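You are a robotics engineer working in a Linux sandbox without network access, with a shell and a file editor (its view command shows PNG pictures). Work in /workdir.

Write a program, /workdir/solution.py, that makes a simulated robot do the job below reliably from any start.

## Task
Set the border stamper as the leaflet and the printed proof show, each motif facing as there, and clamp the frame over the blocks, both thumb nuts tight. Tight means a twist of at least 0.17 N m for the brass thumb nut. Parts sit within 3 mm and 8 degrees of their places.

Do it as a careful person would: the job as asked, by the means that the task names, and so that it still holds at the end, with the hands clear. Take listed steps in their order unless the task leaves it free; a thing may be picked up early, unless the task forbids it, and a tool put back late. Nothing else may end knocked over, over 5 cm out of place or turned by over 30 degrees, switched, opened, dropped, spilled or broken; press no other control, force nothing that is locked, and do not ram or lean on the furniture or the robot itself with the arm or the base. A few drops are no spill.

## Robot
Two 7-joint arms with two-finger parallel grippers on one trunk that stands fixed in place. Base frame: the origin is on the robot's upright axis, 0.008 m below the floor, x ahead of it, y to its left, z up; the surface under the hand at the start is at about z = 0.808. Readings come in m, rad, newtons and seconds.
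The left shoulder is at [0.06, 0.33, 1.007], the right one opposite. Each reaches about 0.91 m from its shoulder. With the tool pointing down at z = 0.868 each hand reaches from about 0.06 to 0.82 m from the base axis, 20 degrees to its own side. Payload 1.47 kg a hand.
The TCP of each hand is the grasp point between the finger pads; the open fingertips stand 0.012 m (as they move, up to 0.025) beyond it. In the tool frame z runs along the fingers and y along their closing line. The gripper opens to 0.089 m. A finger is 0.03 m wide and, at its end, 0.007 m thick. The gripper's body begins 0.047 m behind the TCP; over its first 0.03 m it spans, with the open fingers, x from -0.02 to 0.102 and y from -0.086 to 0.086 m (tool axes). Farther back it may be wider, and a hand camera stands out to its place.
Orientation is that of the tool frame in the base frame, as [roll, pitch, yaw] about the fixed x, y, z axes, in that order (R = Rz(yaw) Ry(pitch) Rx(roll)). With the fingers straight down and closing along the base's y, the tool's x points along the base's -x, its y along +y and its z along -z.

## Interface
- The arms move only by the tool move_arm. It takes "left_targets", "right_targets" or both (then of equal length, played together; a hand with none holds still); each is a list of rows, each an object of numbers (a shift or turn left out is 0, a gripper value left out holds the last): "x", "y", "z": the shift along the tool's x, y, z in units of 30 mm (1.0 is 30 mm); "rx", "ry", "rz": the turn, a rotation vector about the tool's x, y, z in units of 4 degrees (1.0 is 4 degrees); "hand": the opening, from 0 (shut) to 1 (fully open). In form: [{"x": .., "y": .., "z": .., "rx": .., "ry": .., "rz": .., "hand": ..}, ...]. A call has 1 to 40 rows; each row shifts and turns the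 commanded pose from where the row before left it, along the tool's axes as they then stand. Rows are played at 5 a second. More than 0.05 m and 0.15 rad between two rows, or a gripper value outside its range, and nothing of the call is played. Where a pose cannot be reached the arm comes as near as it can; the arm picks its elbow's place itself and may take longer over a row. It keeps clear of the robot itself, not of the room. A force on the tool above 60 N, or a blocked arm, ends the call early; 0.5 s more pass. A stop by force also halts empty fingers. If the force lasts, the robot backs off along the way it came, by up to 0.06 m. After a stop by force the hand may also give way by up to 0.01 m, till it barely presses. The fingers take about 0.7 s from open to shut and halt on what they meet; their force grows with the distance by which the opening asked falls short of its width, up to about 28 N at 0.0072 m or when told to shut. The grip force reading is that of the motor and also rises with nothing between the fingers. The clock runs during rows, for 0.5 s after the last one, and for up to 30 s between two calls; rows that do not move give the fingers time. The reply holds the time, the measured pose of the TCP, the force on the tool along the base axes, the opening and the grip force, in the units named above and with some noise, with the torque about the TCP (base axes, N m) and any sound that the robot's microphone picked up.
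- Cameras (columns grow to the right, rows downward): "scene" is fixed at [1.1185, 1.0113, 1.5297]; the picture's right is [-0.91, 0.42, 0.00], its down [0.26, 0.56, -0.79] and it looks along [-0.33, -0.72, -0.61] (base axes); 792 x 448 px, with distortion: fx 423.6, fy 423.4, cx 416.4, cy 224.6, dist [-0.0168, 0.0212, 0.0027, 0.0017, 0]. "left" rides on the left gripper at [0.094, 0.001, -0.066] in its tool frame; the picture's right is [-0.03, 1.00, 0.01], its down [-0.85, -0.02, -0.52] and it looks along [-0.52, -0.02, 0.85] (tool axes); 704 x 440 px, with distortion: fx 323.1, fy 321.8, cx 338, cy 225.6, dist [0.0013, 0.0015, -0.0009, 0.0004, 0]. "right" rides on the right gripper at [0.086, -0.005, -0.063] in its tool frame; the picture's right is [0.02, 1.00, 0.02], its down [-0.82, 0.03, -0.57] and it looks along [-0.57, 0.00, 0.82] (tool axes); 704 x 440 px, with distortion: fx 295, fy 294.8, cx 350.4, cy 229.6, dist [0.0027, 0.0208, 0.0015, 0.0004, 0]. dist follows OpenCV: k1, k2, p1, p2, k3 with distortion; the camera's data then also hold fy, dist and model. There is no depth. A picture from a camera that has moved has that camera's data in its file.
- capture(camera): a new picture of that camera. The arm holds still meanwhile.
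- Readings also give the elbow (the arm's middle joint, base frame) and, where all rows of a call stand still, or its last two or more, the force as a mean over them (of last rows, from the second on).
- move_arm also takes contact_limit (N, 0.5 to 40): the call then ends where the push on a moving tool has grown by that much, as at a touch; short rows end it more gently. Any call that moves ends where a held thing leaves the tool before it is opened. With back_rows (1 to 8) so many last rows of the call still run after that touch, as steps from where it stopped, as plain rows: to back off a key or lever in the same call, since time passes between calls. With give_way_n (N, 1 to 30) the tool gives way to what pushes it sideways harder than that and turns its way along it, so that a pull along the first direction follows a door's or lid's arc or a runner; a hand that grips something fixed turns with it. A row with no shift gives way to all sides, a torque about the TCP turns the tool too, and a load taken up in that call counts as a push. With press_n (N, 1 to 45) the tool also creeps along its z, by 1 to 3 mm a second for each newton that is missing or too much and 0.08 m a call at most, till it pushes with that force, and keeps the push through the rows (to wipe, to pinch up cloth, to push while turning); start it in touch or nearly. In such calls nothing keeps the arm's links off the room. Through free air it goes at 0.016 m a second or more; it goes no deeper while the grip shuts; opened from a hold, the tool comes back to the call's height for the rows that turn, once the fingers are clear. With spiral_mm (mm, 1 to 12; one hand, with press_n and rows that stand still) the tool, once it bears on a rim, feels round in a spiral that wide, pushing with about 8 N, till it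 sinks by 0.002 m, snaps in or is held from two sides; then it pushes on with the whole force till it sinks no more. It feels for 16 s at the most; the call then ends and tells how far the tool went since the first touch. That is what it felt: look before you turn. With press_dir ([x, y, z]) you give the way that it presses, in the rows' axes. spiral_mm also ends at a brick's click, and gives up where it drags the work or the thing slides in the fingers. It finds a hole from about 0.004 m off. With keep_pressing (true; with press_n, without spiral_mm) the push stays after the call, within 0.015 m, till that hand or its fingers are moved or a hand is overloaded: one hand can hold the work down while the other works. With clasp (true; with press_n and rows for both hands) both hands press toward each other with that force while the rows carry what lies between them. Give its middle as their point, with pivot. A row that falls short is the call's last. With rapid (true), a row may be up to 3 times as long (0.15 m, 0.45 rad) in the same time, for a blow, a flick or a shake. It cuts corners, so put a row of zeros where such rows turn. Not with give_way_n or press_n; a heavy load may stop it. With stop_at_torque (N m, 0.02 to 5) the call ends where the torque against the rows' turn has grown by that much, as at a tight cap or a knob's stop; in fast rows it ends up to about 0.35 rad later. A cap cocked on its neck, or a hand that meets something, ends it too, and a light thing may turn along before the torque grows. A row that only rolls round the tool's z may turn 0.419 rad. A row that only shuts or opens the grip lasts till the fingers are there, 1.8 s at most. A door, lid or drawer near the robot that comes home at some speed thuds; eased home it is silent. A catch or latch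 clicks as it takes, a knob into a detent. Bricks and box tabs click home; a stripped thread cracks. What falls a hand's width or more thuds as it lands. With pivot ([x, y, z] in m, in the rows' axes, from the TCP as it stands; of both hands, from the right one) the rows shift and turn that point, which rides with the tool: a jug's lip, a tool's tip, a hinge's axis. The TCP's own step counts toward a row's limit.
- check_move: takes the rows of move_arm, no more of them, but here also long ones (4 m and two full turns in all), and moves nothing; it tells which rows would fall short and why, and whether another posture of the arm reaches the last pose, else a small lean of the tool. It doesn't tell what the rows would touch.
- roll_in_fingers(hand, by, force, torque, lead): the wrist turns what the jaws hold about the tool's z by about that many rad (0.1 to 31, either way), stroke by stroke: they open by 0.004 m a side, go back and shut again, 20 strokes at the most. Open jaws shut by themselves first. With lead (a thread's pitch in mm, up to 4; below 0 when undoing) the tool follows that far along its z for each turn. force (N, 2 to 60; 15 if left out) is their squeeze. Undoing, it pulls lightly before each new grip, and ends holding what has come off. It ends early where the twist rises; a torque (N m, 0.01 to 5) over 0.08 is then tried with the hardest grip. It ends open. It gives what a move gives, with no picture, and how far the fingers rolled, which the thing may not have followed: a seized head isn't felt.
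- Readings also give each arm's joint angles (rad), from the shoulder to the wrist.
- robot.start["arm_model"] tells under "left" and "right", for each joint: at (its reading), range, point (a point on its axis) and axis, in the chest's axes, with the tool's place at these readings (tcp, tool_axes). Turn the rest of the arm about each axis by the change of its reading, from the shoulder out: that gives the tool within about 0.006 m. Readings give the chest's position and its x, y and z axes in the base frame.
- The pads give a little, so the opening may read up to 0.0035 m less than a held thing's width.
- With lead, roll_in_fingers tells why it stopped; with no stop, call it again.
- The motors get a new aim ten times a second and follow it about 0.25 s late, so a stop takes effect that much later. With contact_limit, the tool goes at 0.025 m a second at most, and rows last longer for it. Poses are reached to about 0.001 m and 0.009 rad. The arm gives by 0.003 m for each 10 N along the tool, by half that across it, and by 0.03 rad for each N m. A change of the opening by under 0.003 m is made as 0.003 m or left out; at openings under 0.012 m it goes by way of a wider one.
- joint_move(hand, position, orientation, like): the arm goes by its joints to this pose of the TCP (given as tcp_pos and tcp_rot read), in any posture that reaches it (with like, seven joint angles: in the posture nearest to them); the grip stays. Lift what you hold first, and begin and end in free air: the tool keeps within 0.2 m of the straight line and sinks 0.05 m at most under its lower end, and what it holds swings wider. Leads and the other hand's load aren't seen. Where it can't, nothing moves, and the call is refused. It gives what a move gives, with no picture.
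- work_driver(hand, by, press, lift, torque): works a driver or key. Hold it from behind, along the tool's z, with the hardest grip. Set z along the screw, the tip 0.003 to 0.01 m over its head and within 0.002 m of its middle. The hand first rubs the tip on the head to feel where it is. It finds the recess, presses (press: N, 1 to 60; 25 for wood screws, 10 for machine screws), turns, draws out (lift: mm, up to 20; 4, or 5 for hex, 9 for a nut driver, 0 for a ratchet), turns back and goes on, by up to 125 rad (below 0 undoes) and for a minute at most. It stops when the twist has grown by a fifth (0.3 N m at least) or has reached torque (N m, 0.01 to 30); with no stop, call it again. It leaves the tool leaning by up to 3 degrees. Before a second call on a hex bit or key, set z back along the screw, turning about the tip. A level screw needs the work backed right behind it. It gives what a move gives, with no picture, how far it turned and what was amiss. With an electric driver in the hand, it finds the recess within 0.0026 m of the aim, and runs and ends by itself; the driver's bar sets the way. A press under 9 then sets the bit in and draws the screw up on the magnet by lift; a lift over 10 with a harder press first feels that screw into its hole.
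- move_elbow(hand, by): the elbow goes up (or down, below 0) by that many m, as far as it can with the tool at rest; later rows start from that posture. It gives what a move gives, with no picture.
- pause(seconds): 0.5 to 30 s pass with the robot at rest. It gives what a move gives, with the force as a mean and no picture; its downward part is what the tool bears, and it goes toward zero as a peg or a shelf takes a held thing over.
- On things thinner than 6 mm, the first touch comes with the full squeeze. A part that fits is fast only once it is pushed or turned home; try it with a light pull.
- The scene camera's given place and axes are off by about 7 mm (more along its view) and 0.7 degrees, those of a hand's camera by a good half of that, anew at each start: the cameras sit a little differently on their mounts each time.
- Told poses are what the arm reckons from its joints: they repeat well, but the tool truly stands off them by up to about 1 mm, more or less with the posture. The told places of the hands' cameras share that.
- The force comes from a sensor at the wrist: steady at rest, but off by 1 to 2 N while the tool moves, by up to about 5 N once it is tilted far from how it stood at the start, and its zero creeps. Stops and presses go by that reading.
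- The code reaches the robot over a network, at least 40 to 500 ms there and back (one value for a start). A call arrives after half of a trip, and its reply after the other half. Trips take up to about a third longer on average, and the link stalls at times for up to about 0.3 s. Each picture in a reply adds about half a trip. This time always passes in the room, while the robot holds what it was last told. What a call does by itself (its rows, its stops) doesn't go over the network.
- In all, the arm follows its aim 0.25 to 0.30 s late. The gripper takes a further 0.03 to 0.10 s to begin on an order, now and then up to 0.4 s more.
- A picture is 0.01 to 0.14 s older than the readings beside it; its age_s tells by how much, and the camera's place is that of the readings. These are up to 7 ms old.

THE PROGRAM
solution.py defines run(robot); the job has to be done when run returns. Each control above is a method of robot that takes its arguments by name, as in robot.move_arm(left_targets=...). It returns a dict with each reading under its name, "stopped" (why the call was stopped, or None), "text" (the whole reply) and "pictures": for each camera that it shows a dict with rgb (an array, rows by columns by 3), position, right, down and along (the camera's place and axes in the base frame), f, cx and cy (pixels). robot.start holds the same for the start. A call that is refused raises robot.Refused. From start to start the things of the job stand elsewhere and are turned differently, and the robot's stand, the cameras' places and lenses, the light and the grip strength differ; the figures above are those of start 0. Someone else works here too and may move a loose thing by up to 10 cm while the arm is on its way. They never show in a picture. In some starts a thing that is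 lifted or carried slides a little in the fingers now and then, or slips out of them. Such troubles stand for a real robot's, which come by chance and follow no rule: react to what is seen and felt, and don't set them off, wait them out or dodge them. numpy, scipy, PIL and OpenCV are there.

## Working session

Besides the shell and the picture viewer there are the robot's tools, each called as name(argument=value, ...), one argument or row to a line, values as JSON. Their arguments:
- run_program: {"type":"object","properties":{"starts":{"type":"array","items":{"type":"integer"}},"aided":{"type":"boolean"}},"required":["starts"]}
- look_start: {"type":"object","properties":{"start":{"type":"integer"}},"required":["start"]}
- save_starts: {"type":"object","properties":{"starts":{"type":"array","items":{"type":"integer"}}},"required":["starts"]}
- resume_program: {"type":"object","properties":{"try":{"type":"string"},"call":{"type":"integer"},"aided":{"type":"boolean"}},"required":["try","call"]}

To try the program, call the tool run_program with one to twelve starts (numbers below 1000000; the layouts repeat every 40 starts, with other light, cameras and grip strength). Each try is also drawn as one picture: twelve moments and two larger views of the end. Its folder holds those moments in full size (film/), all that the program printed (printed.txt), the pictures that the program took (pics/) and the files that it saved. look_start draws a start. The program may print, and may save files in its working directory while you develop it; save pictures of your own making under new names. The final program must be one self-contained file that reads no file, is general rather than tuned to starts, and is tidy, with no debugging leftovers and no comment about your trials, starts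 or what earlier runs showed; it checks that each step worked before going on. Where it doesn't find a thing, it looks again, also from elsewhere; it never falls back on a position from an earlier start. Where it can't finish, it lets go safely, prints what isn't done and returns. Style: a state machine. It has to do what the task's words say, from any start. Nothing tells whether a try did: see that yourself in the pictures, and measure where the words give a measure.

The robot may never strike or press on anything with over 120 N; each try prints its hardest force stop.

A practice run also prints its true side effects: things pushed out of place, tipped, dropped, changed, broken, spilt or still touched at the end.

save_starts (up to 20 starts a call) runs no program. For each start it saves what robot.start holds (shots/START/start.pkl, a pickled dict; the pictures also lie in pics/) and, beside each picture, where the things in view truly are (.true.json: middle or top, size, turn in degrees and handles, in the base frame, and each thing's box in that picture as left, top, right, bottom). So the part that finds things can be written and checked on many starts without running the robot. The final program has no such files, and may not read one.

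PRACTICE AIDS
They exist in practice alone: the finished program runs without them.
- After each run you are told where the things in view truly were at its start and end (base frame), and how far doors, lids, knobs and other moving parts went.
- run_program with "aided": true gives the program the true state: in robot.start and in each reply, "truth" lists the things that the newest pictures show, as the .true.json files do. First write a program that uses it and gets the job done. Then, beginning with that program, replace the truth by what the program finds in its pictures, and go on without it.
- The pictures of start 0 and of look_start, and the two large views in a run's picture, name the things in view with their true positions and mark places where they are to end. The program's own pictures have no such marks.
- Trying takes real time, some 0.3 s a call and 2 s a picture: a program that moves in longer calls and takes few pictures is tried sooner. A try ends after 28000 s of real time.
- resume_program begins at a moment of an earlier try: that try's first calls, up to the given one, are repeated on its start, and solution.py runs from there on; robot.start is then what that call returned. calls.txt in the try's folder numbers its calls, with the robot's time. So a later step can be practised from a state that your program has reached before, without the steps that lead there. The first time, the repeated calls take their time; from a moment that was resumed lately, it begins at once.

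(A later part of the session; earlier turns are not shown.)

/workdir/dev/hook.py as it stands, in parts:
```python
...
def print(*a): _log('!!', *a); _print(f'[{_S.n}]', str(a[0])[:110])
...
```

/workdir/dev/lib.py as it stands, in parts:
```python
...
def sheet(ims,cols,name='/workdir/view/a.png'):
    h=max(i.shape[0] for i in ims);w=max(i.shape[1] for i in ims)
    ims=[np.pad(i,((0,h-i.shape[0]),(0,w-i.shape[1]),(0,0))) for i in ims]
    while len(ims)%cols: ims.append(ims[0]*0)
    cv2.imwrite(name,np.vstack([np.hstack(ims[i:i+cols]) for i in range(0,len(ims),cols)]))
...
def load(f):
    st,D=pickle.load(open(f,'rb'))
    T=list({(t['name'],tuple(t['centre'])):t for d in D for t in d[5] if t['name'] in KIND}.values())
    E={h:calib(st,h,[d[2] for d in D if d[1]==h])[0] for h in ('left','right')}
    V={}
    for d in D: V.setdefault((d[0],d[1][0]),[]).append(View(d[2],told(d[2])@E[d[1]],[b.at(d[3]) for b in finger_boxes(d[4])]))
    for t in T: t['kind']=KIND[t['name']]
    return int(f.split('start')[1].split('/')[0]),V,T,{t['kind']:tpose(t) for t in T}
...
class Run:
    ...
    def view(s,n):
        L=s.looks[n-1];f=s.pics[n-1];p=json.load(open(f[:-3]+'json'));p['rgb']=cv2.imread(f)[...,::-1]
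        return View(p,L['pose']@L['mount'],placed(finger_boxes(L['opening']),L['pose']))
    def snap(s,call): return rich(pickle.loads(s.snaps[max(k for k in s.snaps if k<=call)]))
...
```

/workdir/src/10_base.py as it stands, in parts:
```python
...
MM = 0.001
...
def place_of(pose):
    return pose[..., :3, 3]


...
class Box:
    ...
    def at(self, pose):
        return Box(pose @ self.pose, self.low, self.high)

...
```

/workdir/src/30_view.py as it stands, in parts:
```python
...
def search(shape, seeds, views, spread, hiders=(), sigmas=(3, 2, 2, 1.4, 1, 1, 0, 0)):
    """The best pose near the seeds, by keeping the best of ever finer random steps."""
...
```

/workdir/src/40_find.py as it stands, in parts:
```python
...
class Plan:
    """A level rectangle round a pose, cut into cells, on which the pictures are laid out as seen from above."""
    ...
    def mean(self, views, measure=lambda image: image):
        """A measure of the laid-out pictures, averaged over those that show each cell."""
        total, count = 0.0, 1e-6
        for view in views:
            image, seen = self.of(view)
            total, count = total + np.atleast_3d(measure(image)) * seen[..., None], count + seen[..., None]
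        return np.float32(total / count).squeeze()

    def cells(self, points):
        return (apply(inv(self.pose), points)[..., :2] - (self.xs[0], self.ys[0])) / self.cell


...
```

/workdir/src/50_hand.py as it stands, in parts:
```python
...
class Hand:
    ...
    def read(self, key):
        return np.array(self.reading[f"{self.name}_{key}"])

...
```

View /workdir/view/a.png

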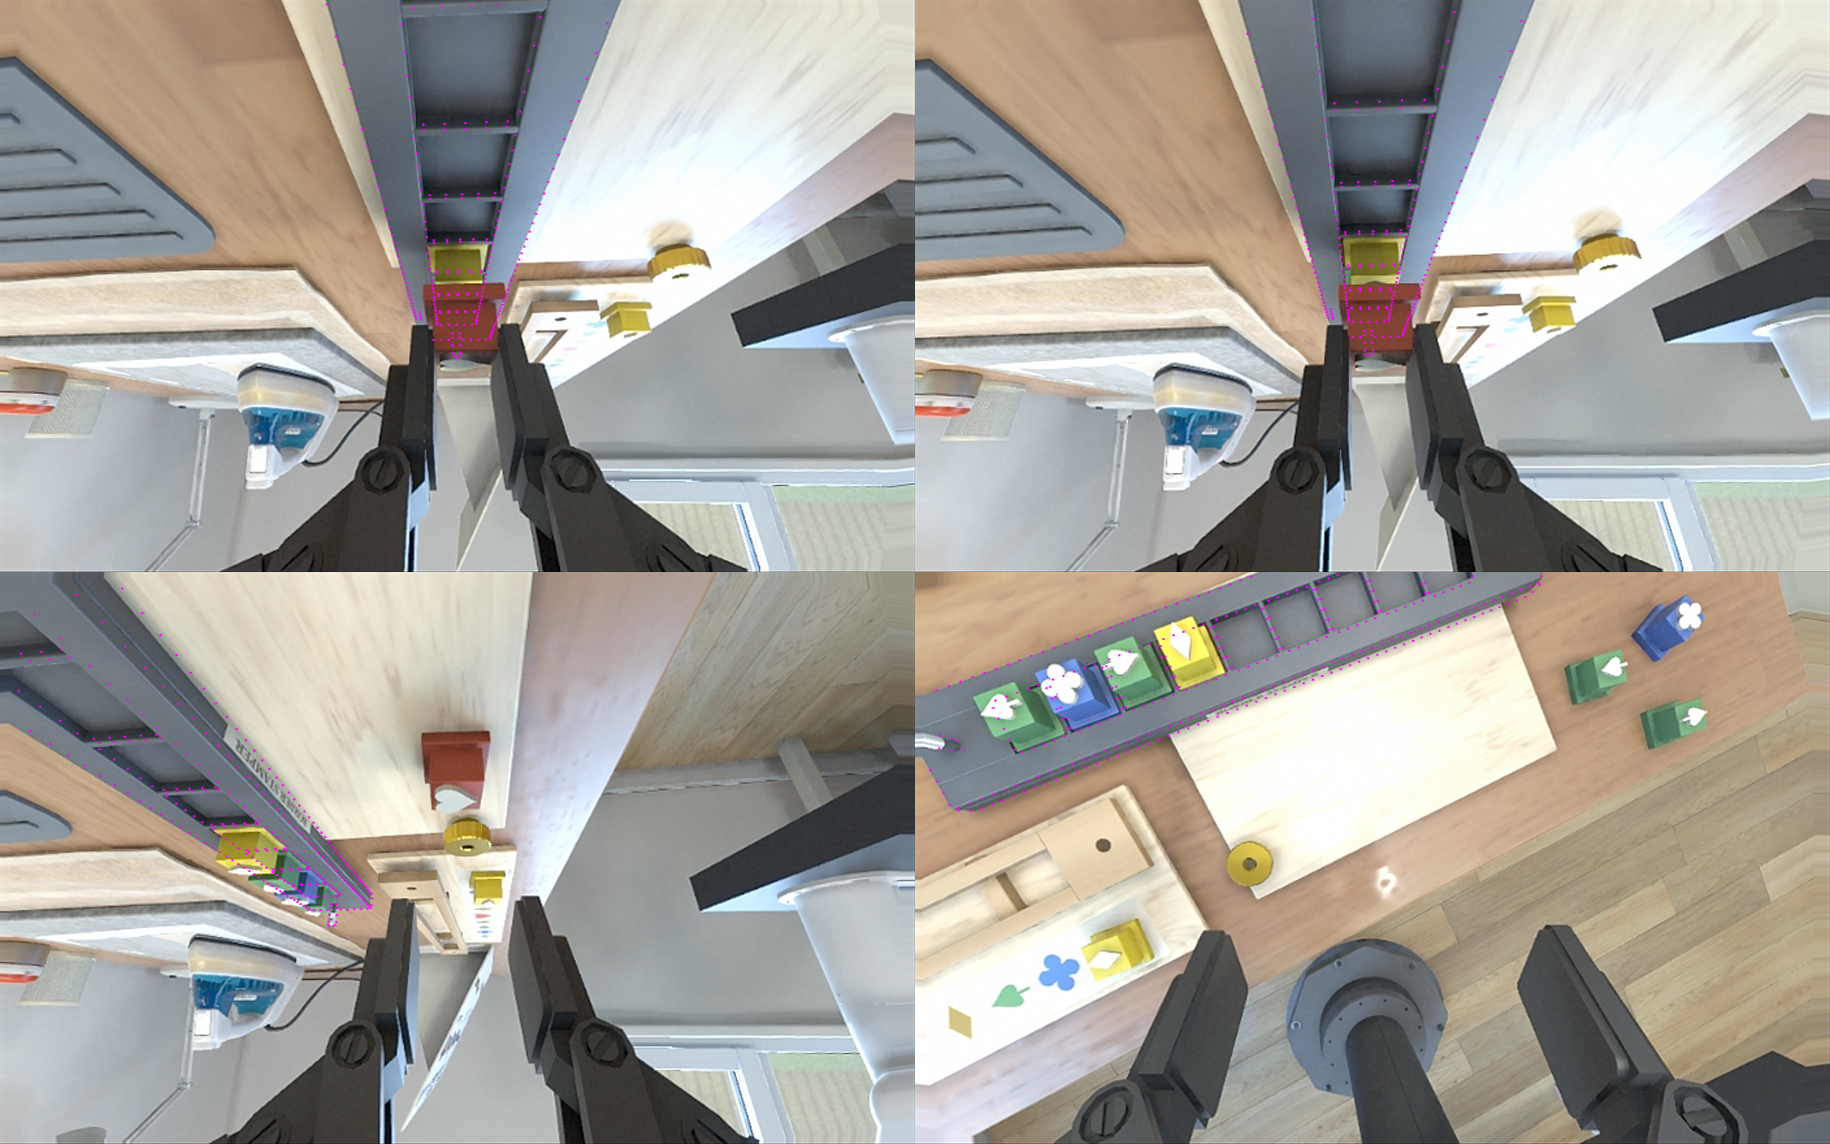

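```bash
cd /workdir && for r in $(ls runs | sort | tail -32); do if [ -f runs/$r/log.txt ]; then n=$(grep -c "held " runs/$r/log.txt); s=$(grep -c "STOP.*left the tool\|slipped out" runs/$r/log.txt); echo "$r held=$n slips=$s"; fi; done; for r in 031_start1 031_start4 031_start25; do echo == $r; grep -n -B3 -A9 "STOP.*left the tool" runs/$r/log.txt | cut -c1-250 | grep -v "feel\|RECOVER\|COUNT\|bed True\|!!"; done
```

```text
014_start0 held=16 slips=0
016_start0 held=1 slips=0
017_start0 held=1 slips=0
018_start0 held=8 slips=1
019_start0 held=27 slips=1
019_start1 held=17 slips=0
019_start2 held=12 slips=5
019_start3 held=17 slips=0
020_start3 held=11 slips=0
021_start3 held=1 slips=0
022_start2 held=2 slips=1
023_start2 held=1 slips=1
024_start1 held=0 slips=0
025_start2 held=3 slips=0
026_start1 held=21 slips=0
026_start2 held=24 slips=1
026_start3 held=28 slips=0
026_start4 held=0 slips=0
027_start1 held=0 slips=0
027_start11 held=27 slips=0
027_start25 held=0 slips=0
027_start4 held=1 slips=0
028_start11 held=0 slips=0
029_start11 held=0 slips=0
030_start11 held=0 slips=0
031_start1 held=25 slips=0
031_start2 held=19 slips=1
031_start25 held=36 slips=3
031_start4 held=31 slips=2
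== 031_start1
== 031_start4
60-[171 p30 350s]   confirm left leaf (437.9 69.5 8.0 y-34.2 t0.0) 0.74 err[ 1.4  1.1 -1.8] y-0.1 t0
62-[177 p30 358s]   held leaf 19.9 (-0.3 -0.0 33.1 y-0.0 t180.0)
63:[179 p30 362s]   STOP stopped in row 8 (left hand): the held thing left the tool; the commanded pose is now the measured one
64-[179 p30 362s]   SHORT left (411.1 308.9 890.0 y-86.1 t179.7) goal (272.9 680.4 890.8 y-0.9 t180.0) n 1 joints [0.265, -0.295, -0.206, 2.574, -0.075, 0.86, -1.386] elbow [  28.   350.1 1302. ] ["left joints allow a turn about the tool's z of: [1.7
68-[200 p36 397s]   parts leaf(279.6 79.7 0.0 y25.6 t0.0)0.71 diamond(166.6 -131.4 8.0 y0.3 t0.0)0.70 leaf(386.3 28.4 21.4 y-64.7 t101.3)0.79 leaf(230.2 -103.5 0.0 y149.7 t0.0)0.78 leaf(241.0 -144.5 -0.0 y-132.0 t0.0)0.56 heart(560.5 68.5 0.0 y-20.8 
70-[202 p36 415s]   UNTWIST left [-0.  -0.2  0.   1.7  0.   1.7 -0. ]
71-[211 p39 427s]   parts leaf(387.0 27.0 23.7 y115.9 t101.6)0.69 heart(560.3 68.7 0.0 y-20.6 t0.0)0.78 leaf(279.6 79.7 0.0 y25.6 t0.0)0.71 diamond(166.6 -131.4 8.0 y0.3 t0.0)0.70 leaf(230.2 -103.5 0.0 y149.7 t0.0)0.78 leaf(241.0 -144.5 -0.0 y-132.0 
72-[220 p42 450s]   parts leaf(280.7 79.6 0.0 y26.2 t0.0)0.71 leaf(231.5 -104.4 0.0 y150.8 t0.0)0.78 leaf(387.3 26.9 20.8 y22.0 t102.2)0.70 heart(560.3 68.7 0.0 y-20.6 t0.0)0.78 diamond(166.6 -131.4 8.0 y0.3 t0.0)0.70 leaf(241.0 -144.5 -0.0 y-132.0 t
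== 031_start25
29-[98 p22 250s]   confirm left nut (483.1 -5.5 -0.0 y-73.1 t0.0) 0.79 err[ 0.3 -0.7 -0.3] y4.8 t0
31-[102 p22 258s]   held nut 25.9 (-0.3 -0.0 34.1 y60.0 t179.7)
32:[104 p22 262s]   STOP stopped in row 6 (left hand): the held thing left the tool; the commanded pose is now the measured one
33-[104 p22 262s]   SHORT left (394.9 27.7 888.1 y-62.6 t179.5) goal (360.3 -3.2 888.5 y-28.1 t179.7) n 1 joints [1.07, 0.044, -0.335, 2.232, 0.01, 0.873, -0.365] elbow [ 105.1  283.9 1298.3] ["left joints allow a turn about the tool's z of: [2.618, 
36-[112 p23 279s]   UNTWIST left [ 0.  -0.2 -0.   1.7 -0.   1.7  0. ]
38-[127 p28 304s]   parts nut(503.3 -33.4 -0.0 y105.6 t0.0)0.85 leaf(546.6 -136.3 0.0 y-29.9 t0.0)0.73 leaf(406.3 -178.0 0.0 y-44.3 t0.0)0.68 flower(372.4 16.1 8.0 y-95.2 t0.0)0.63 leaf(422.3 14.0 8.0 y-45.1 t0.0)0.64 flower(361.1 -172.2 0.0 y85.9 t0
40-[127 p28 304s] CLEAR_LANE cpu 89
41-[130 p29 317s]   confirm left nut (502.9 -33.4 -0.0 y105.6 t0.0) 0.88 err[-1.  -0.3 -0.3] y-3.6 t0
43-[133 p29 323s]   held nut 25.9 (0.2 -0.0 33.2 y0.0 t179.9)
44:[134 p29 324s]   STOP stopped in row 4 (left hand): the held thing left the tool; the commanded pose is now the measured one
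45-[134 p29 324s]   SHORT left (406.8 43.2 886.1 y17.5 t179.9) goal (407.1 42.5 887.6 y17.5 t179.9) n 2 joints [0.52, 0.04, 0.171, 2.243, -0.01, 0.859, 1.005] elbow [ 109.9  290.9 1298. ] ["left joints allow a turn about the tool's z of: [4.014, -1.9
49-[155 p35 360s]   parts nut(504.9 -33.2 -0.0 y-147.4 t0.0)0.85 leaf(546.4 -136.4 0.0 y-30.0 t0.0)0.71 flower(372.7 15.9 8.0 y-95.2 t0.0)0.61 leaf(406.1 -178.7 0.0 y-44.2 t0.0)0.70 leaf(422.1 13.8 8.0 y-44.8 t0.0)0.66 flower(361.0 -172.7 0.0 y85.9 t
51-[155 p35 360s] CLEAR_LANE cpu 103
52-[158 p36 372s]   confirm left nut (504.8 -33.0 -0.0 y-147.4 t0.0) 0.84 err[-0.6 -0.2 -0.3] y12.5 t0
--
205-[458 p83 1163s]   confirm left nut (548.5 -81.9 -0.0 y89.8 t0.0) 0.87 err[-1.  -0.4 -0.3] y12.7 t0
207-[463 p83 1171s]   held nut 25.2 (-0.4 -0.0 33.0 y60.0 t179.9)
208:[465 p83 1175s]   STOP stopped in row 8 (left hand): the held thing left the tool; the commanded pose is now the measured one
209-[465 p83 1175s]   SHORT left (391.9 170.3 887.4 y68.3 t179.8) goal (433.5 389.6 887.4 y76.6 t179.9) n 1 joints [-0.037, -0.257, 0.482, 2.525, 0.152, 0.85, 1.522] elbow [  32.  305. 1302.] ["left joints allow a turn about the tool's z of: [4.712, 
213-[486 p89 1212s]   parts nut(474.1 -33.5 -4.8 y-109.1 t3.5)0.72 nut(38.2 -136.1 8.0 y-120.0 t0.0)0.00
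215-[486 p89 1212s] PUT_NUT cpu 240
216-[495 p92 1253s]   parts nut(474.2 -32.2 -4.9 y-170.1 t2.0)0.64 nut(38.2 -136.1 8.0 y-120.0 t0.0)0.00
217-[498 p93 1259s]   confirm left nut (473.2 -32.1 -4.6 y-170.1 t2.5) 0.65 err[-0.5  0.1 -4.9] y-11.2 t180
```

```bash
cd /workdir && for r in 019_start0 026_start3 027_start11 031_start1 031_start2 031_start4 031_start25; do echo -n "$r: "; awk '/ cpu /{s=$4} / put /{c[s]++} END{for(k in c) printf "%s=%d ",k,c[k]; print ""}' runs/$r/log.txt; grep " put " runs/$r/log.txt | sed 's/.*put (//; s/ y.*//' | awk '{printf "(%d,%d,%d) ",$1,$2,$3}'; echo; grep "FIT" runs/$r/log.txt | sed 's/.*FIT //; s/tool off.*\]//' | awk '{printf "%s/%s/%s/%s/%s  ",substr($1,1,1),substr($2,1,1),$3,$5,$7}'; echo; done; cat dev/common.py; cat dev/t_plan.py; python - <<'E'
import json
T=json.load(open('/workdir/shots/2/pics/000_scene.true.json'))
T=T if isinstance(T,list) else T.get('things',T)
for t in T: print({k:t[k] for k in t if k in('name','centre','size','yaw','top')})
E
```

```text
019_start0: SET_BLOCK=1 STOW_FRAME=1 CLEAR_LANE=5 
(-17,-87,16) (224,-130,8) (326,-130,8) (548,-148,0) (128,-148,8) (86,-142,8) (296,-130,8) 
r/l/lean/head/  r/f/lean/head/  r/l/lean/head/  r/d/lean/head/  r/h/lean/head/  r/d/lean/head/  r/l/lean/head/  r/f/lean/head/  r/l/lean/head/  r/l/lean/head/  l/f/lean/head/  r/n/lean/head/  r/n/lean/head/  
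026_start3: STOW_FRAME=1 CLEAR_LANE=6 
(302,-148,8) (548,-124,0) (110,-160,8) (152,-160,8) (62,-160,8) (-40,-154,8) (19,-103,16) 
T/r/leaf/1/-180  T/r/flower/0/180  T/r/leaf/2/179  T/r/diamond/0/180  T/r/heart/1/180  T/l/diamond/1/180  T/l/leaf/1/180  T/l/flower/0/-1  T/l/leaf/0/180  T/l/frame/1/-180  T/l/frame/1/0  T/r/nut/1/-180  T/r/nut/0/-180  
027_start11: SET_BLOCK=4 RECOVER=1 STOW_FRAME=1 CLEAR_LANE=5 
(-2,-92,16) (350,-136,8) (548,-88,0) (548,-28,0) (302,-142,8) (287,-100,21) (392,-124,8) (380,-124,8) (403,-145,21) (514,-104,5) (374,-124,8) 
T/l/leaf/0/0  T/l/flower/0/180  T/l/leaf/1/-179  T/l/diamond/0/0  T/l/heart/0/180  T/l/diamond/0/-1  F/r/leaf/1/180  F/r/leaf/1/180  F/r/leaf/0/180  T/r/leaf/0/180  T/r/flower/0/180  T/r/leaf/0/180  T/r/leaf/0/-180  T/l/frame/0/0  T/l/nut/0/180  T/l/nut/0/0  
031_start1: PUT_NUT=1 CLEAR_LANE=6 
(374,-100,8) (308,-100,8) (512,-136,0) (266,-124,8) (416,-118,8) (260,-82,8) (363,-91,10) 
T/l/leaf/0/0  T/l/flower/1/0  T/l/leaf/1/0  T/l/diamond/0/0  T/l/heart/0/0  T/l/diamond/0/1  T/l/leaf/0/0  T/l/flower/1/1  T/l/leaf/0/-180  T/l/frame/0/0  T/l/nut/0/0  T/r/nut/0/-180  
031_start2: RECOVER=1 STOW_FRAME=1 CLEAR_LANE=5 
(16,-90,16) (302,-100,8) (536,-118,0) (548,-58,0) (152,-130,8) (92,-136,8) (302,-100,8) 
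T/l/leaf/1/0  T/l/flower/31/178  T/l/leaf/15/-179  T/l/diamond/30/0  F/r/heart/30/2  F/r/heart/30/0  F/r/heart/30/2  
031_start4: STOW_FRAME=1 CLEAR_LANE=8 
(18,-85,16) (230,-100,0) (86,-136,8) (-10,-142,8) (170,-130,8) (38,-136,8) (128,-130,8) (-58,-142,8) (-100,-146,13) 
T/l/leaf/0/0  T/l/flower/0/1  T/l/leaf/1/-179  T/l/diamond/0/1  T/r/heart/0/180  T/l/diamond/1/0  T/l/leaf/15/-2  T/l/flower/0/1  T/l/leaf/0/0  T/l/frame/0/-180  T/l/nut/0/150  T/l/nut/1/0  
031_start25: CLEAR_LANE=8 
(548,-136,0) (308,-124,8) (248,-112,8) (548,-82,0) (356,-124,8) (548,-40,0) (140,-136,8) (36,-139,10) 
T/l/leaf/0/0  T/l/flower/1/-1  T/l/leaf/0/1  T/l/diamond/0/0  T/l/heart/1/-180  T/l/diamond/0/-2  T/l/leaf/15/180  T/l/flower/1/-1  T/l/leaf/30/0  T/l/frame/0/-180  T/l/nut/0/-180  T/l/nut/0/-180  
import json,glob,pickle,numpy as np,cv2
def truth(s):
    T={}
    for c in ['scene','left','right']:
        for t in json.load(open(f'/workdir/shots/{s}/pics/000_{c}.true.json'))['things']:
            T[(t['name'],tuple(t['centre']))]=t
    return list(T.values())
def start(s): return pickle.load(open(f'/workdir/shots/{s}/start.pkl','rb'))
def proj(p,X):
    R=np.array([p['right'],p['down'],p['along']]);q=(X-np.array(p['position']))@R.T
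    z=np.maximum(q[...,2],1e-3);x=q[...,0]/z;y=q[...,1]/z
    k1,k2,p1,p2,k3=p['dist'];r=np.minimum(x*x+y*y,3);g=1+k1*r+k2*r*r+k3*r**3
    return np.stack([p['f']*(x*g+2*p1*x*y+p2*(r+2*x*x))+p['cx'],p['fy']*(y*g+p1*(r+2*y*y)+2*p2*x*y)+p['cy']],-1)
def ortho(p,o,ex,ey,w,h,res):
    a,b=np.meshgrid((np.arange(w)-w/2)*res,(np.arange(h)-h/2)*res)
    X=o+a[...,None]*ex+b[...,None]*ey
    uv=proj(p,X).astype(np.float32)
    return cv2.remap(p['rgb'],uv[...,0],uv[...,1],cv2.INTER_CUBIC)
from lib import *
ROW=[('leaf',2),('flower',0),('leaf',0),('diamond',0),('heart',0),('diamond',0),('leaf',2),('flower',0),('leaf',0)]
SYM={'leaf':1,'heart':1,'diamond':2,'flower':4,'nut':12}
FULL={int(f.split('start')[1].split('/')[0]):f for f in SETS}
for s in range(int(sys.argv[1]),28,2):
    T=truth(s)
    if s in FULL:
        T=list({(t['name'],tuple(t['centre'])):t for t in T+[t for d in pickle.load(open(FULL[s],'rb'))[1] for t in d[5] if t['name'] in('proof board','filling cup')]}.values())
    try: b=bench_of(T)
    except KeyError as e: print(s,'no',e);continue
    r=Fake(start(s));H=[Hand(r,'left'),Hand(r,'right')];pl=Planner(b,H);t0=time.time()
    d=lambda t:t and f"{t.hand.name[0]}{180-tilt_of(t.grasp.pose)/DEG:.0f}{'' if t.final else 'via'}"
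    b.frame.pose=pl.rests(b.frame)[0][0];t1=time.time()
    w=pl.work_place();t2=time.time()
    if w is None: print(s,'NO PLACE',t2-t1);continue
    P=pl.haul(b.bed.pose,w);c,h,g=pl.hauler(P);L=pl.lane(P);o=[]
    for p in b.loose: p.pose=at_height(p.pose,b.level(p.middle))
    for p in b.loose:
        if clearance(p.boxes,L)<0:
            t=pl.transfer(p,pl.rests(p,L),H[0],shunned=L);o.append(d(t))
            if t: p.pose=t.pose
    b.bed.pose=P[-1];m=[];a=h;t3=time.time()
    for i,(k,q) in enumerate(ROW+[('nut',0)]*2):
        seat=flat_pose((POCKETS[i],0,POCKET_FLOOR),q*np.pi/2) if i<9 else shift(STUDS[i-9],0,.03)
        G=[(b.bed.pose@seat@turn(Z*2*np.pi*j/SYM[k]),0) for j in range(SYM[k])]
        for p in b.loose:
            if p.kind==k:
                last=p;t=pl.transfer(p,G,a,True)
                if t and t.final: break
        m.append(d(t));b.loose.remove(last);b.mounted[i]=Thing(k,seat)
        if t:a=t.hand
    print(s,show(inv(b.home)@w),f'{pl.discomfort(w):.1f} {c:.1f}',h.name,f'h{yaw_of(g.pose)/DEG:.0f} l{180-tilt_of(g.pose)/DEG:.0f}','clear',*o,'| set',*m,f'{t2-t1:.1f} {t3-t2:.1f} {time.time()-t3:.1f}s',flush=True)
{'name': 'stamper bed', 'centre': [0.715, 0.251, 0.812], 'size': [0.35, 0.056, 0.035], 'yaw': -90.0}
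{'name': 'green leaf block', 'centre': [0.723, 0.03, 0.815], 'size': [0.026, 0.026, 0.023], 'yaw': -137.0}
{'name': 'blue flower block', 'centre': [0.621, -0.18, 0.815], 'size': [0.026, 0.026, 0.023], 'yaw': -94.0}
{'name': 'green leaf block', 'centre': [0.658, -0.109, 0.815], 'size': [0.026, 0.026, 0.023], 'yaw': 34.0}
{'name': 'yellow diamond block', 'centre': [0.584, -0.227, 0.806], 'size': [0.026, 0.026, 0.023], 'yaw': 102.0}
{'name': 'red heart block', 'centre': [0.6, -0.113, 0.815], 'size': [0.026, 0.026, 0.023], 'yaw': 68.0}
{'name': 'yellow diamond block', 'centre': [0.732, -0.065, 0.815], 'size': [0.026, 0.026, 0.023], 'yaw': 67.0}
{'name': 'green leaf block', 'centre': [0.64, -0.238, 0.806], 'size': [0.026, 0.026, 0.023], 'yaw': 87.0}
{'name': 'blue flower block', 'centre': [0.682, -0.054, 0.815], 'size': [0.026, 0.026, 0.023], 'yaw': 144.0}
{'name': 'green leaf block', 'centre': [0.727, -0.225, 0.806], 'size': [0.026, 0.026, 0.023], 'yaw': 169.0}
{'name': 'clamp frame', 'centre': [0.614, 0.213, 0.81], 'size': [0.346, 0.042, 0.008], 'yaw': -155.0}
{'name': 'brass thumb nut', 'centre': [0.794, -0.147, 0.802], 'size': [0.026, 0.026, 0.015], 'yaw': 17.0}
{'name': 'brass thumb nut', 'centre': [0.604, 0.011, 0.81], 'size': [0.026, 0.026, 0.015], 'yaw': 96.0}
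{'name': 'proof board', 'centre': [0.6, 0.232, 0.803], 'size': [0.35, 0.105, 0.016], 'yaw': -83.0}
{'name': 'block board', 'centre': [0.678, -0.082, 0.799], 'size': [0.219, 0.172, 0.008], 'yaw': -84.0}
```

```bash
cd /workdir/dev && cat > t_a.py <<'E'
from lib import *
ims=[]
for r in ('031_start2','031_start4','031_start25','031_start1','027_start11','026_start3'):
    R=Run(r)
    b=R.snap(sorted(R.snaps)[1])['bench']
    n1=max(i for i,L in enumerate(R.looks) if L['n']<=sorted(R.snaps)[1])+1
    V=[R.view(n) for n in range(n1-9,n1+1)]
    P=Plan(b.at(.25,-.0),1.0,.6,1.15*MM)
    im=(255*P.mean(V)**.8).astype(np.uint8)[...,::-1].copy()
    for u in np.arange(-.2,.71,.1):
        for v in np.arange(-.2,.21,.1):
            c=P.cells(place_of(b.at(u,v)));cv2.drawMarker(im,tuple(np.int32(c)),(0,0,255) if abs(u)+abs(v)<.01 else (255,0,0),cv2.MARKER_CROSS,6)
    im=im[::-1].copy();cv2.putText(im,r,(5,15),0,.5,(0,0,255));ims.append(im)
sheet(ims,2)
E
timeout 200 python t_a.py
```

```text
(no output)
```

View /workdir/view/a.png

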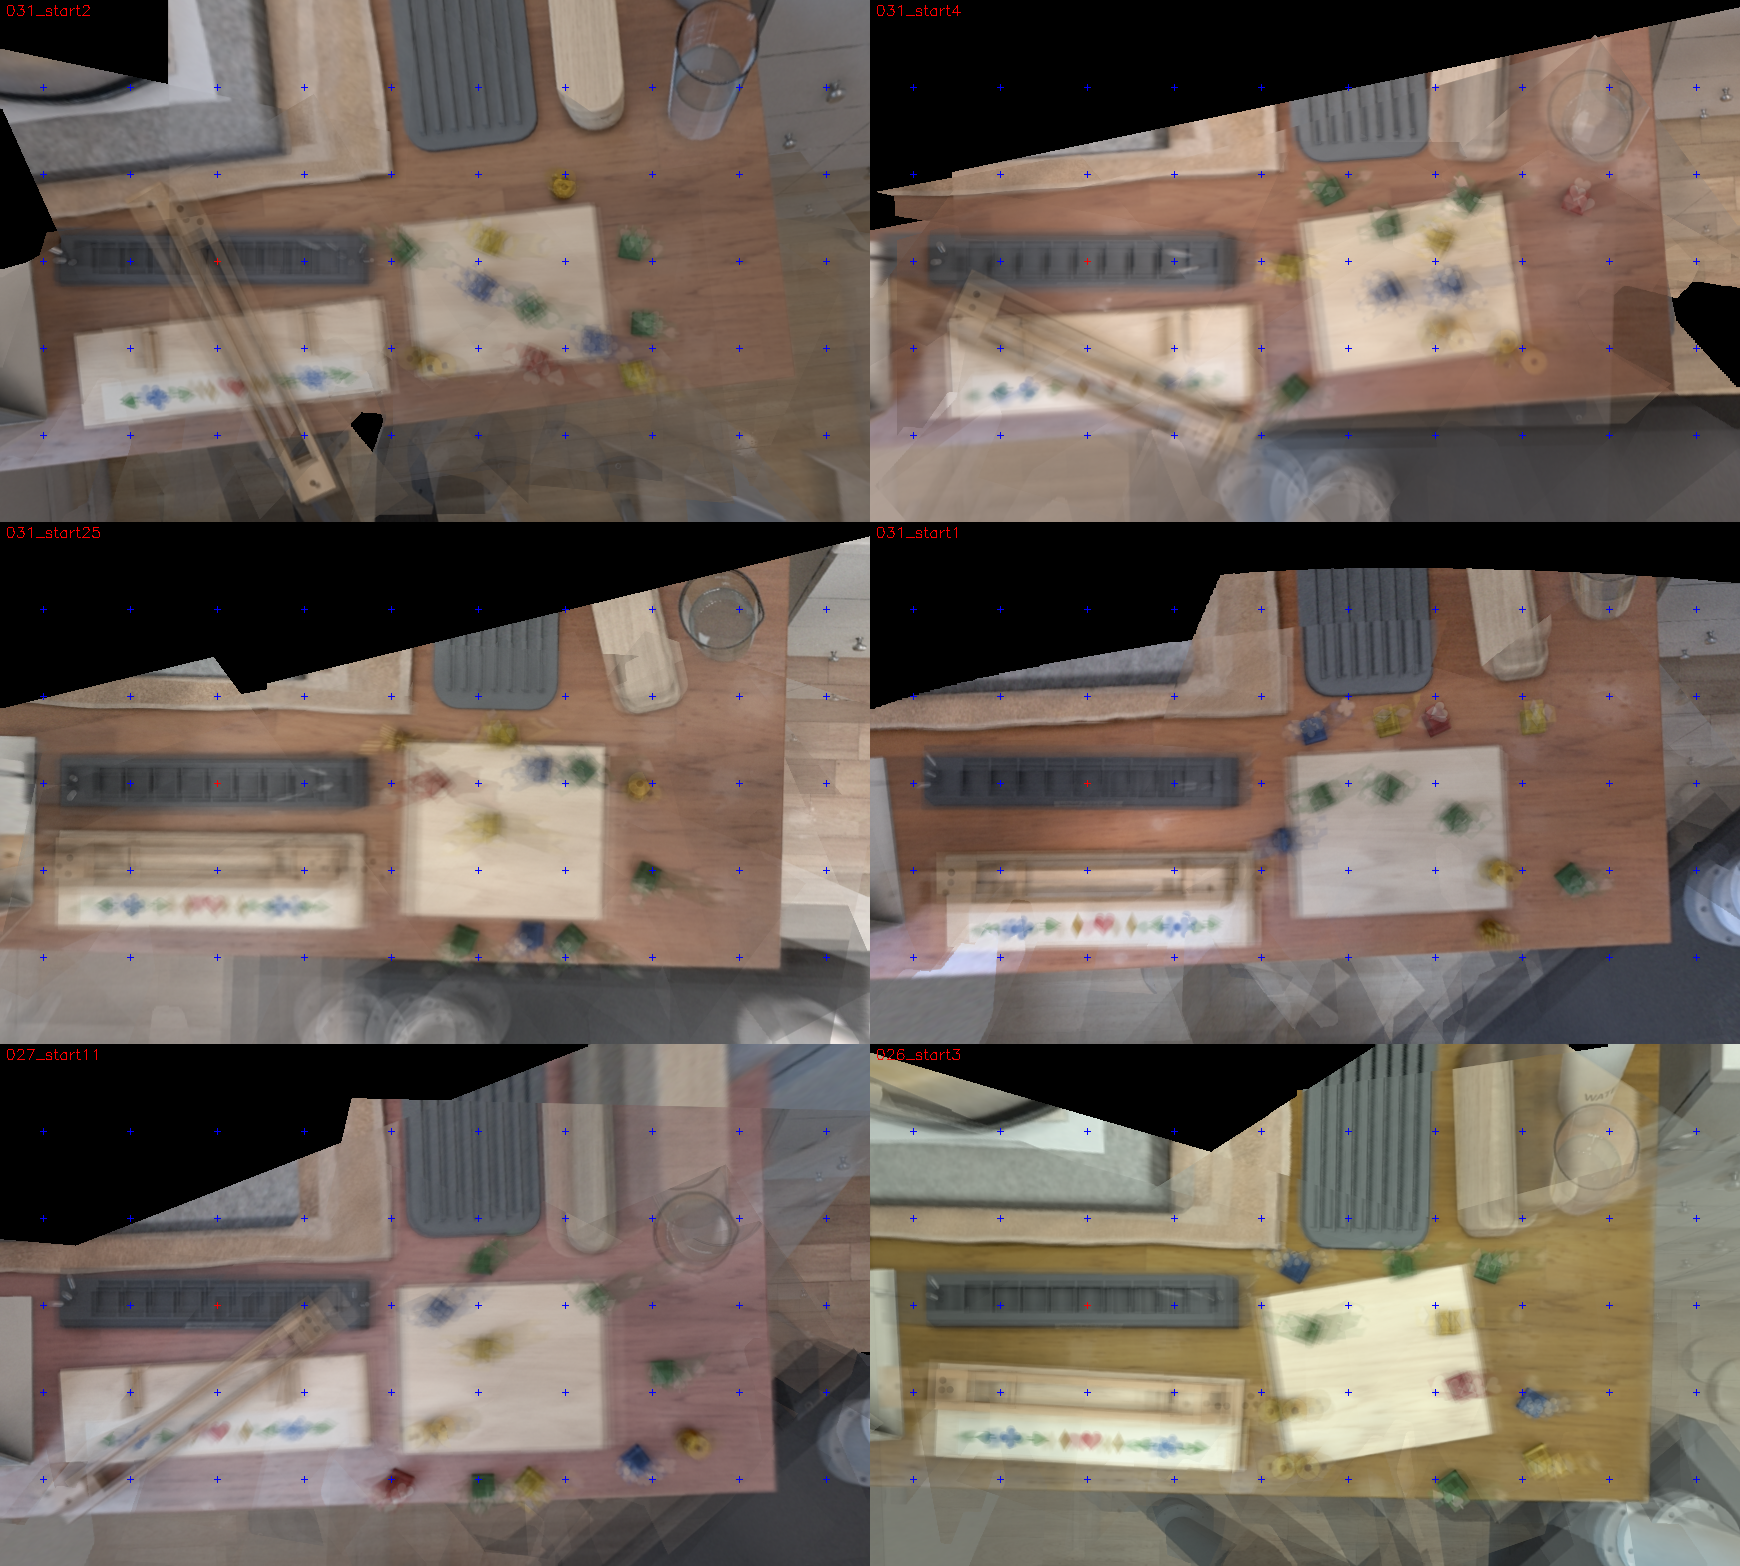

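```bash
cd /workdir && cat > dev/fits.py <<'E'
import re,sys,glob,numpy as np
def vec(s): return np.array([float(x) for x in s.split()])
for r in sys.argv[1:]:
    L=open(f'/workdir/runs/{r}/log.txt').read().split('\n');print(r)
    for i,l in enumerate(L):
        m=re.search(r'FIT (\w+) (\w+) (leaf|flower|heart|diamond) tool off \[(.*)\] lean (\d+) head (-?\d+)',l)
        if not m: continue
        j=i-1
        while ' load ' not in L[j]: j-=1
        try:
            le=vec(re.search(r'err\[(.*?)\]',L[j])[1]);be=vec(re.search(r'err\[(.*?)\]',L[j+1])[1])
        except Exception: le=be=np.zeros(3)
        f=[x for x in L[j:i] if ' feel ' in x][-1];z=vec(re.search(r'feel \w+ \[(.*?)\]',f)[1])[2]-3
        p=[x for x in L[j:i] if ' press' in x]
        if p or m[1]=='False' or abs(z)>1.5: print('  ',l.split(']')[0],m[1],m[2],m[3],'lean',m[5],'head',m[6],'rel',np.round(be-le,1),f'touch {z:.1f}','end',m[4],p[0].split('press')[1][:30] if p else '')
E
python dev/fits.py 026_start1 026_start2 026_start3 027_start11 031_start1 031_start2 031_start4 031_start25
```

```text
026_start1
   [244 p46 492s True left diamond lean 0 head -2 rel [-0.6 -0.6  0.7] touch 3.1 end 0.4 3.4 1.3   [0.8438, 1.1714]
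   [273 p50 542s True left diamond lean 0 head 0 rel [-1.7 -2.   0.5] touch 4.9 end -2.   0.8  0.9  it sank and bears again, or i
   [304 p54 611s True left flower lean 1 head 0 rel [-1.7 -2.4  0.3] touch 4.0 end -2.2  1.1  1.2   [0.843, 1.1714]
   [322 p56 641s True left leaf lean 0 head 0 rel [-0.9 -2.1 -0.7] touch 5.6 end 3.  1.1 0.6  it sank and bears again, or i
026_start2
   [240 p47 515s True left leaf lean 15 head 0 rel [0.3 0.1 0.1] touch 3.9 end -1.3  0.7  1.5  it sank and bears again, or i
   [294 p58 629s True right heart lean 30 head -180 rel [ 0.3  0.1 -0.7] touch 4.4 end -1.3 -0.3 -0.9   it sank and bears again, or 
   [309 p60 660s True right diamond lean 16 head 180 rel [ 0.2  1.1 -0.5] touch 5.1 end -0.6 -0.7 -1.1   it sank and bears again, or 
   [324 p62 704s True right leaf lean 15 head 1 rel [-0.9  0.2 -0.6] touch 5.9 end  0.9  0.3 -1.2   [1.1687, 0.8485]
   [340 p64 738s True right flower lean 1 head 0 rel [-0.4  1.1 -0.5] touch 5.8 end  0.  -0.9 -1.3   it sank and bears again, or 
   [355 p66 768s True right leaf lean 0 head -180 rel [-0.2  1.5 -0.5] touch 6.9 end -1.2 -0.7 -1.2   it sank and bears again, or 
026_start3
   [194 p33 409s True right flower lean 0 head 180 rel [1.9 0.5 2.2] touch 3.0 end -2.7  0.6  3.    it sank and bears again, or 
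   [212 p35 437s True right leaf lean 2 head 179 rel [1.5 1.2 1.7] touch 3.1 end -1.8 -0.4  2.5   it sank and bears again, or 
   [244 p39 487s True right heart lean 1 head 180 rel [1.1 1.5 2.4] touch 2.8 end -1.8 -0.2  2.6   it sank and bears again, or 
   [318 p52 612s True left flower lean 0 head -1 rel [-4.8 -2.6  2.9] touch 3.2 end -5.   0.3  3.   it sank and bears again, or i
027_start11
   [200 p35 527s True left flower lean 0 head 180 rel [ 0.1  0.5 -0.4] touch 4.3 end 0.8 3.6 0.3   [0.8607, 1.1718]
   [215 p37 570s True left leaf lean 1 head -179 rel [ 0.7  1.  -0.5] touch 4.1 end 1.4 1.6 0.3   [0.8611, 1.1719]
   [259 p43 668s True left diamond lean 0 head -1 rel [-1.6  0.1  0. ] touch 4.8 end -1.8  1.2 -0.1   [0.8608, 1.1719]
   [275 p45 703s False right leaf lean 1 head 180 rel [ 0.2  1.3 -5.5] touch 16.6 end   1.    0.1 -16.6 
   [281 p46 713s False right leaf lean 1 head 180 rel [-0.7  1.4 -6.1] touch 9.6 end -0.2 -0.2 -9.6 
   [287 p47 724s False right leaf lean 0 head 180 rel [ 0.2  1.1 -5.3] touch 16.6 end  -0.3  -0.1 -16.6 
   [355 p58 890s True right flower lean 0 head 180 rel [0.1 1.3 0.1] touch 3.9 end -2.  -2.7  0.5   [1.1722, 0.8602]
   [423 p71 1035s True right leaf lean 0 head 180 rel [ 0.5  0.8 -0.2] touch 4.6 end -3.9  0.6  0.4   [1.1722, 0.8601]
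   [490 p86 1215s True right leaf lean 0 head -180 rel [0.  0.7 0.2] touch 4.2 end 1.  4.  0.6   [1.172, 0.8596]
031_start1
   [225 p43 480s True left leaf lean 1 head 0 rel [-0.2 -0.6  0. ] touch 3.3 end 0.2 3.2 0.5   [0.8437, 1.1694]
   [254 p47 533s True left heart lean 0 head 0 rel [-1.6 -2.1  0.3] touch 4.7 end 4.  1.3 1.   it sank and bears again, or i
   [269 p49 576s True left diamond lean 0 head 1 rel [-0.5 -1.1 -0.2] touch 4.5 end -1.2 -1.6  0.5   [0.8436, 1.1695]
   [284 p51 603s True left leaf lean 0 head 0 rel [-1.6 -1.6  0.3] touch 4.9 end -2.5 -0.3  1.2  it sank and bears again, or i
   [302 p53 645s True left flower lean 1 head 1 rel [-1.  -2.1 -0.5] touch 3.9 end -0.6  1.   0.6   [0.8435, 1.1694]
031_start2
   [282 p63 647s True left flower lean 31 head 178 rel [-0.7 -0.6 -1.5] touch 2.1 end -0.1 -0.6 -2.2   [0.8484, 1.1687]
   [298 p65 690s True left leaf lean 15 head -179 rel [-1.2  2.4 -0.6] touch 4.0 end -0.4  0.3  0.8   [0.8462, 1.1686]
   [328 p69 769s False right heart lean 30 head 2 rel [-1.1  5.3 -2.7] touch 8.2 end  2.4 -1.5 -5.    it sank and bears again, or 
   [335 p70 795s False right heart lean 30 head 0 rel [ 0.7  5.9 -3.5] touch 8.4 end  3.7 -0.4 -5.7   it sank and bears again, or 
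   [342 p71 817s False right heart lean 30 head 2 rel [-1.8  4.6 -2.6] touch 8.1 end  3.1 -0.3 -5.1   it sank and bears again, or 
031_start4
   [313 p61 707s True left leaf lean 0 head 0 rel [-0.2 -2.   0.1] touch 3.8 end -0.1 -1.7  1.    [0.8437, 1.1688]
   [329 p63 748s True left flower lean 0 head 1 rel [ 0.  -2.7 -0.2] touch 4.1 end -4.   2.   0.7   [0.8448, 1.1688]
   [344 p65 790s True left leaf lean 1 head -179 rel [-0.3  1.7 -0.1] touch 4.1 end 0.2 2.2 0.6   [0.8441, 1.1688]
   [359 p67 833s True left diamond lean 0 head 1 rel [-0.4 -0.8  0.1] touch 4.4 end -1.9  1.2  0.9   [0.8445, 1.1687]
   [409 p76 934s True right heart lean 0 head 180 rel [1.1 1.6 1.1] touch 5.3 end -2.3  0.9  0.8   it sank and bears again, or 
   [439 p80 1006s True left leaf lean 15 head -2 rel [ 1.1 -0.4  0.7] touch 1.3 end -2.4  0.  -0.8   [0.8493, 1.1662]
   [465 p85 1072s True left flower lean 0 head 1 rel [1.4 0.7 0.6] touch 4.2 end -0.7 -1.3  0.6   [0.845, 1.1663]
   [491 p90 1140s True left leaf lean 0 head 0 rel [1.6 0.9 1.2] touch 3.0 end 2.6 4.2 0.8   [0.8443, 1.1662]
031_start25
   [298 p57 729s True left flower lean 1 head -1 rel [-1.  -0.8  0.6] touch 3.1 end 1.  1.4 0.7   [0.8497, 1.17]
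   [315 p59 776s True left leaf lean 0 head 1 rel [-0.9  0.1 -0.5] touch 4.4 end -1.4  0.1 -0.1   [0.8492, 1.1701]
   [345 p63 850s True left heart lean 1 head -180 rel [-0.3  0.8  0.2] touch 4.1 end  3.2 -4.1  0.8   [0.8486, 1.1701]
   [360 p65 895s True left diamond lean 0 head -2 rel [-1.  -0.9  1.1] touch 3.7 end -1.9  0.8  1.    [0.8519, 1.1702]
   [375 p67 942s True left leaf lean 15 head 180 rel [ 0.8  0.7 -0.3] touch 4.2 end  2.1  1.1 -0.2   [0.8525, 1.1702]
   [390 p69 987s True left flower lean 1 head -1 rel [ 1.  -1.2  1.7] touch 3.0 end -0.8 -0.6  1.6   [0.8513, 1.1702]
   [408 p71 1040s True left leaf lean 30 head 0 rel [0.8 0.  0.5] touch 4.4 end 1.  0.8 0.5   [0.8537, 1.1701]
```

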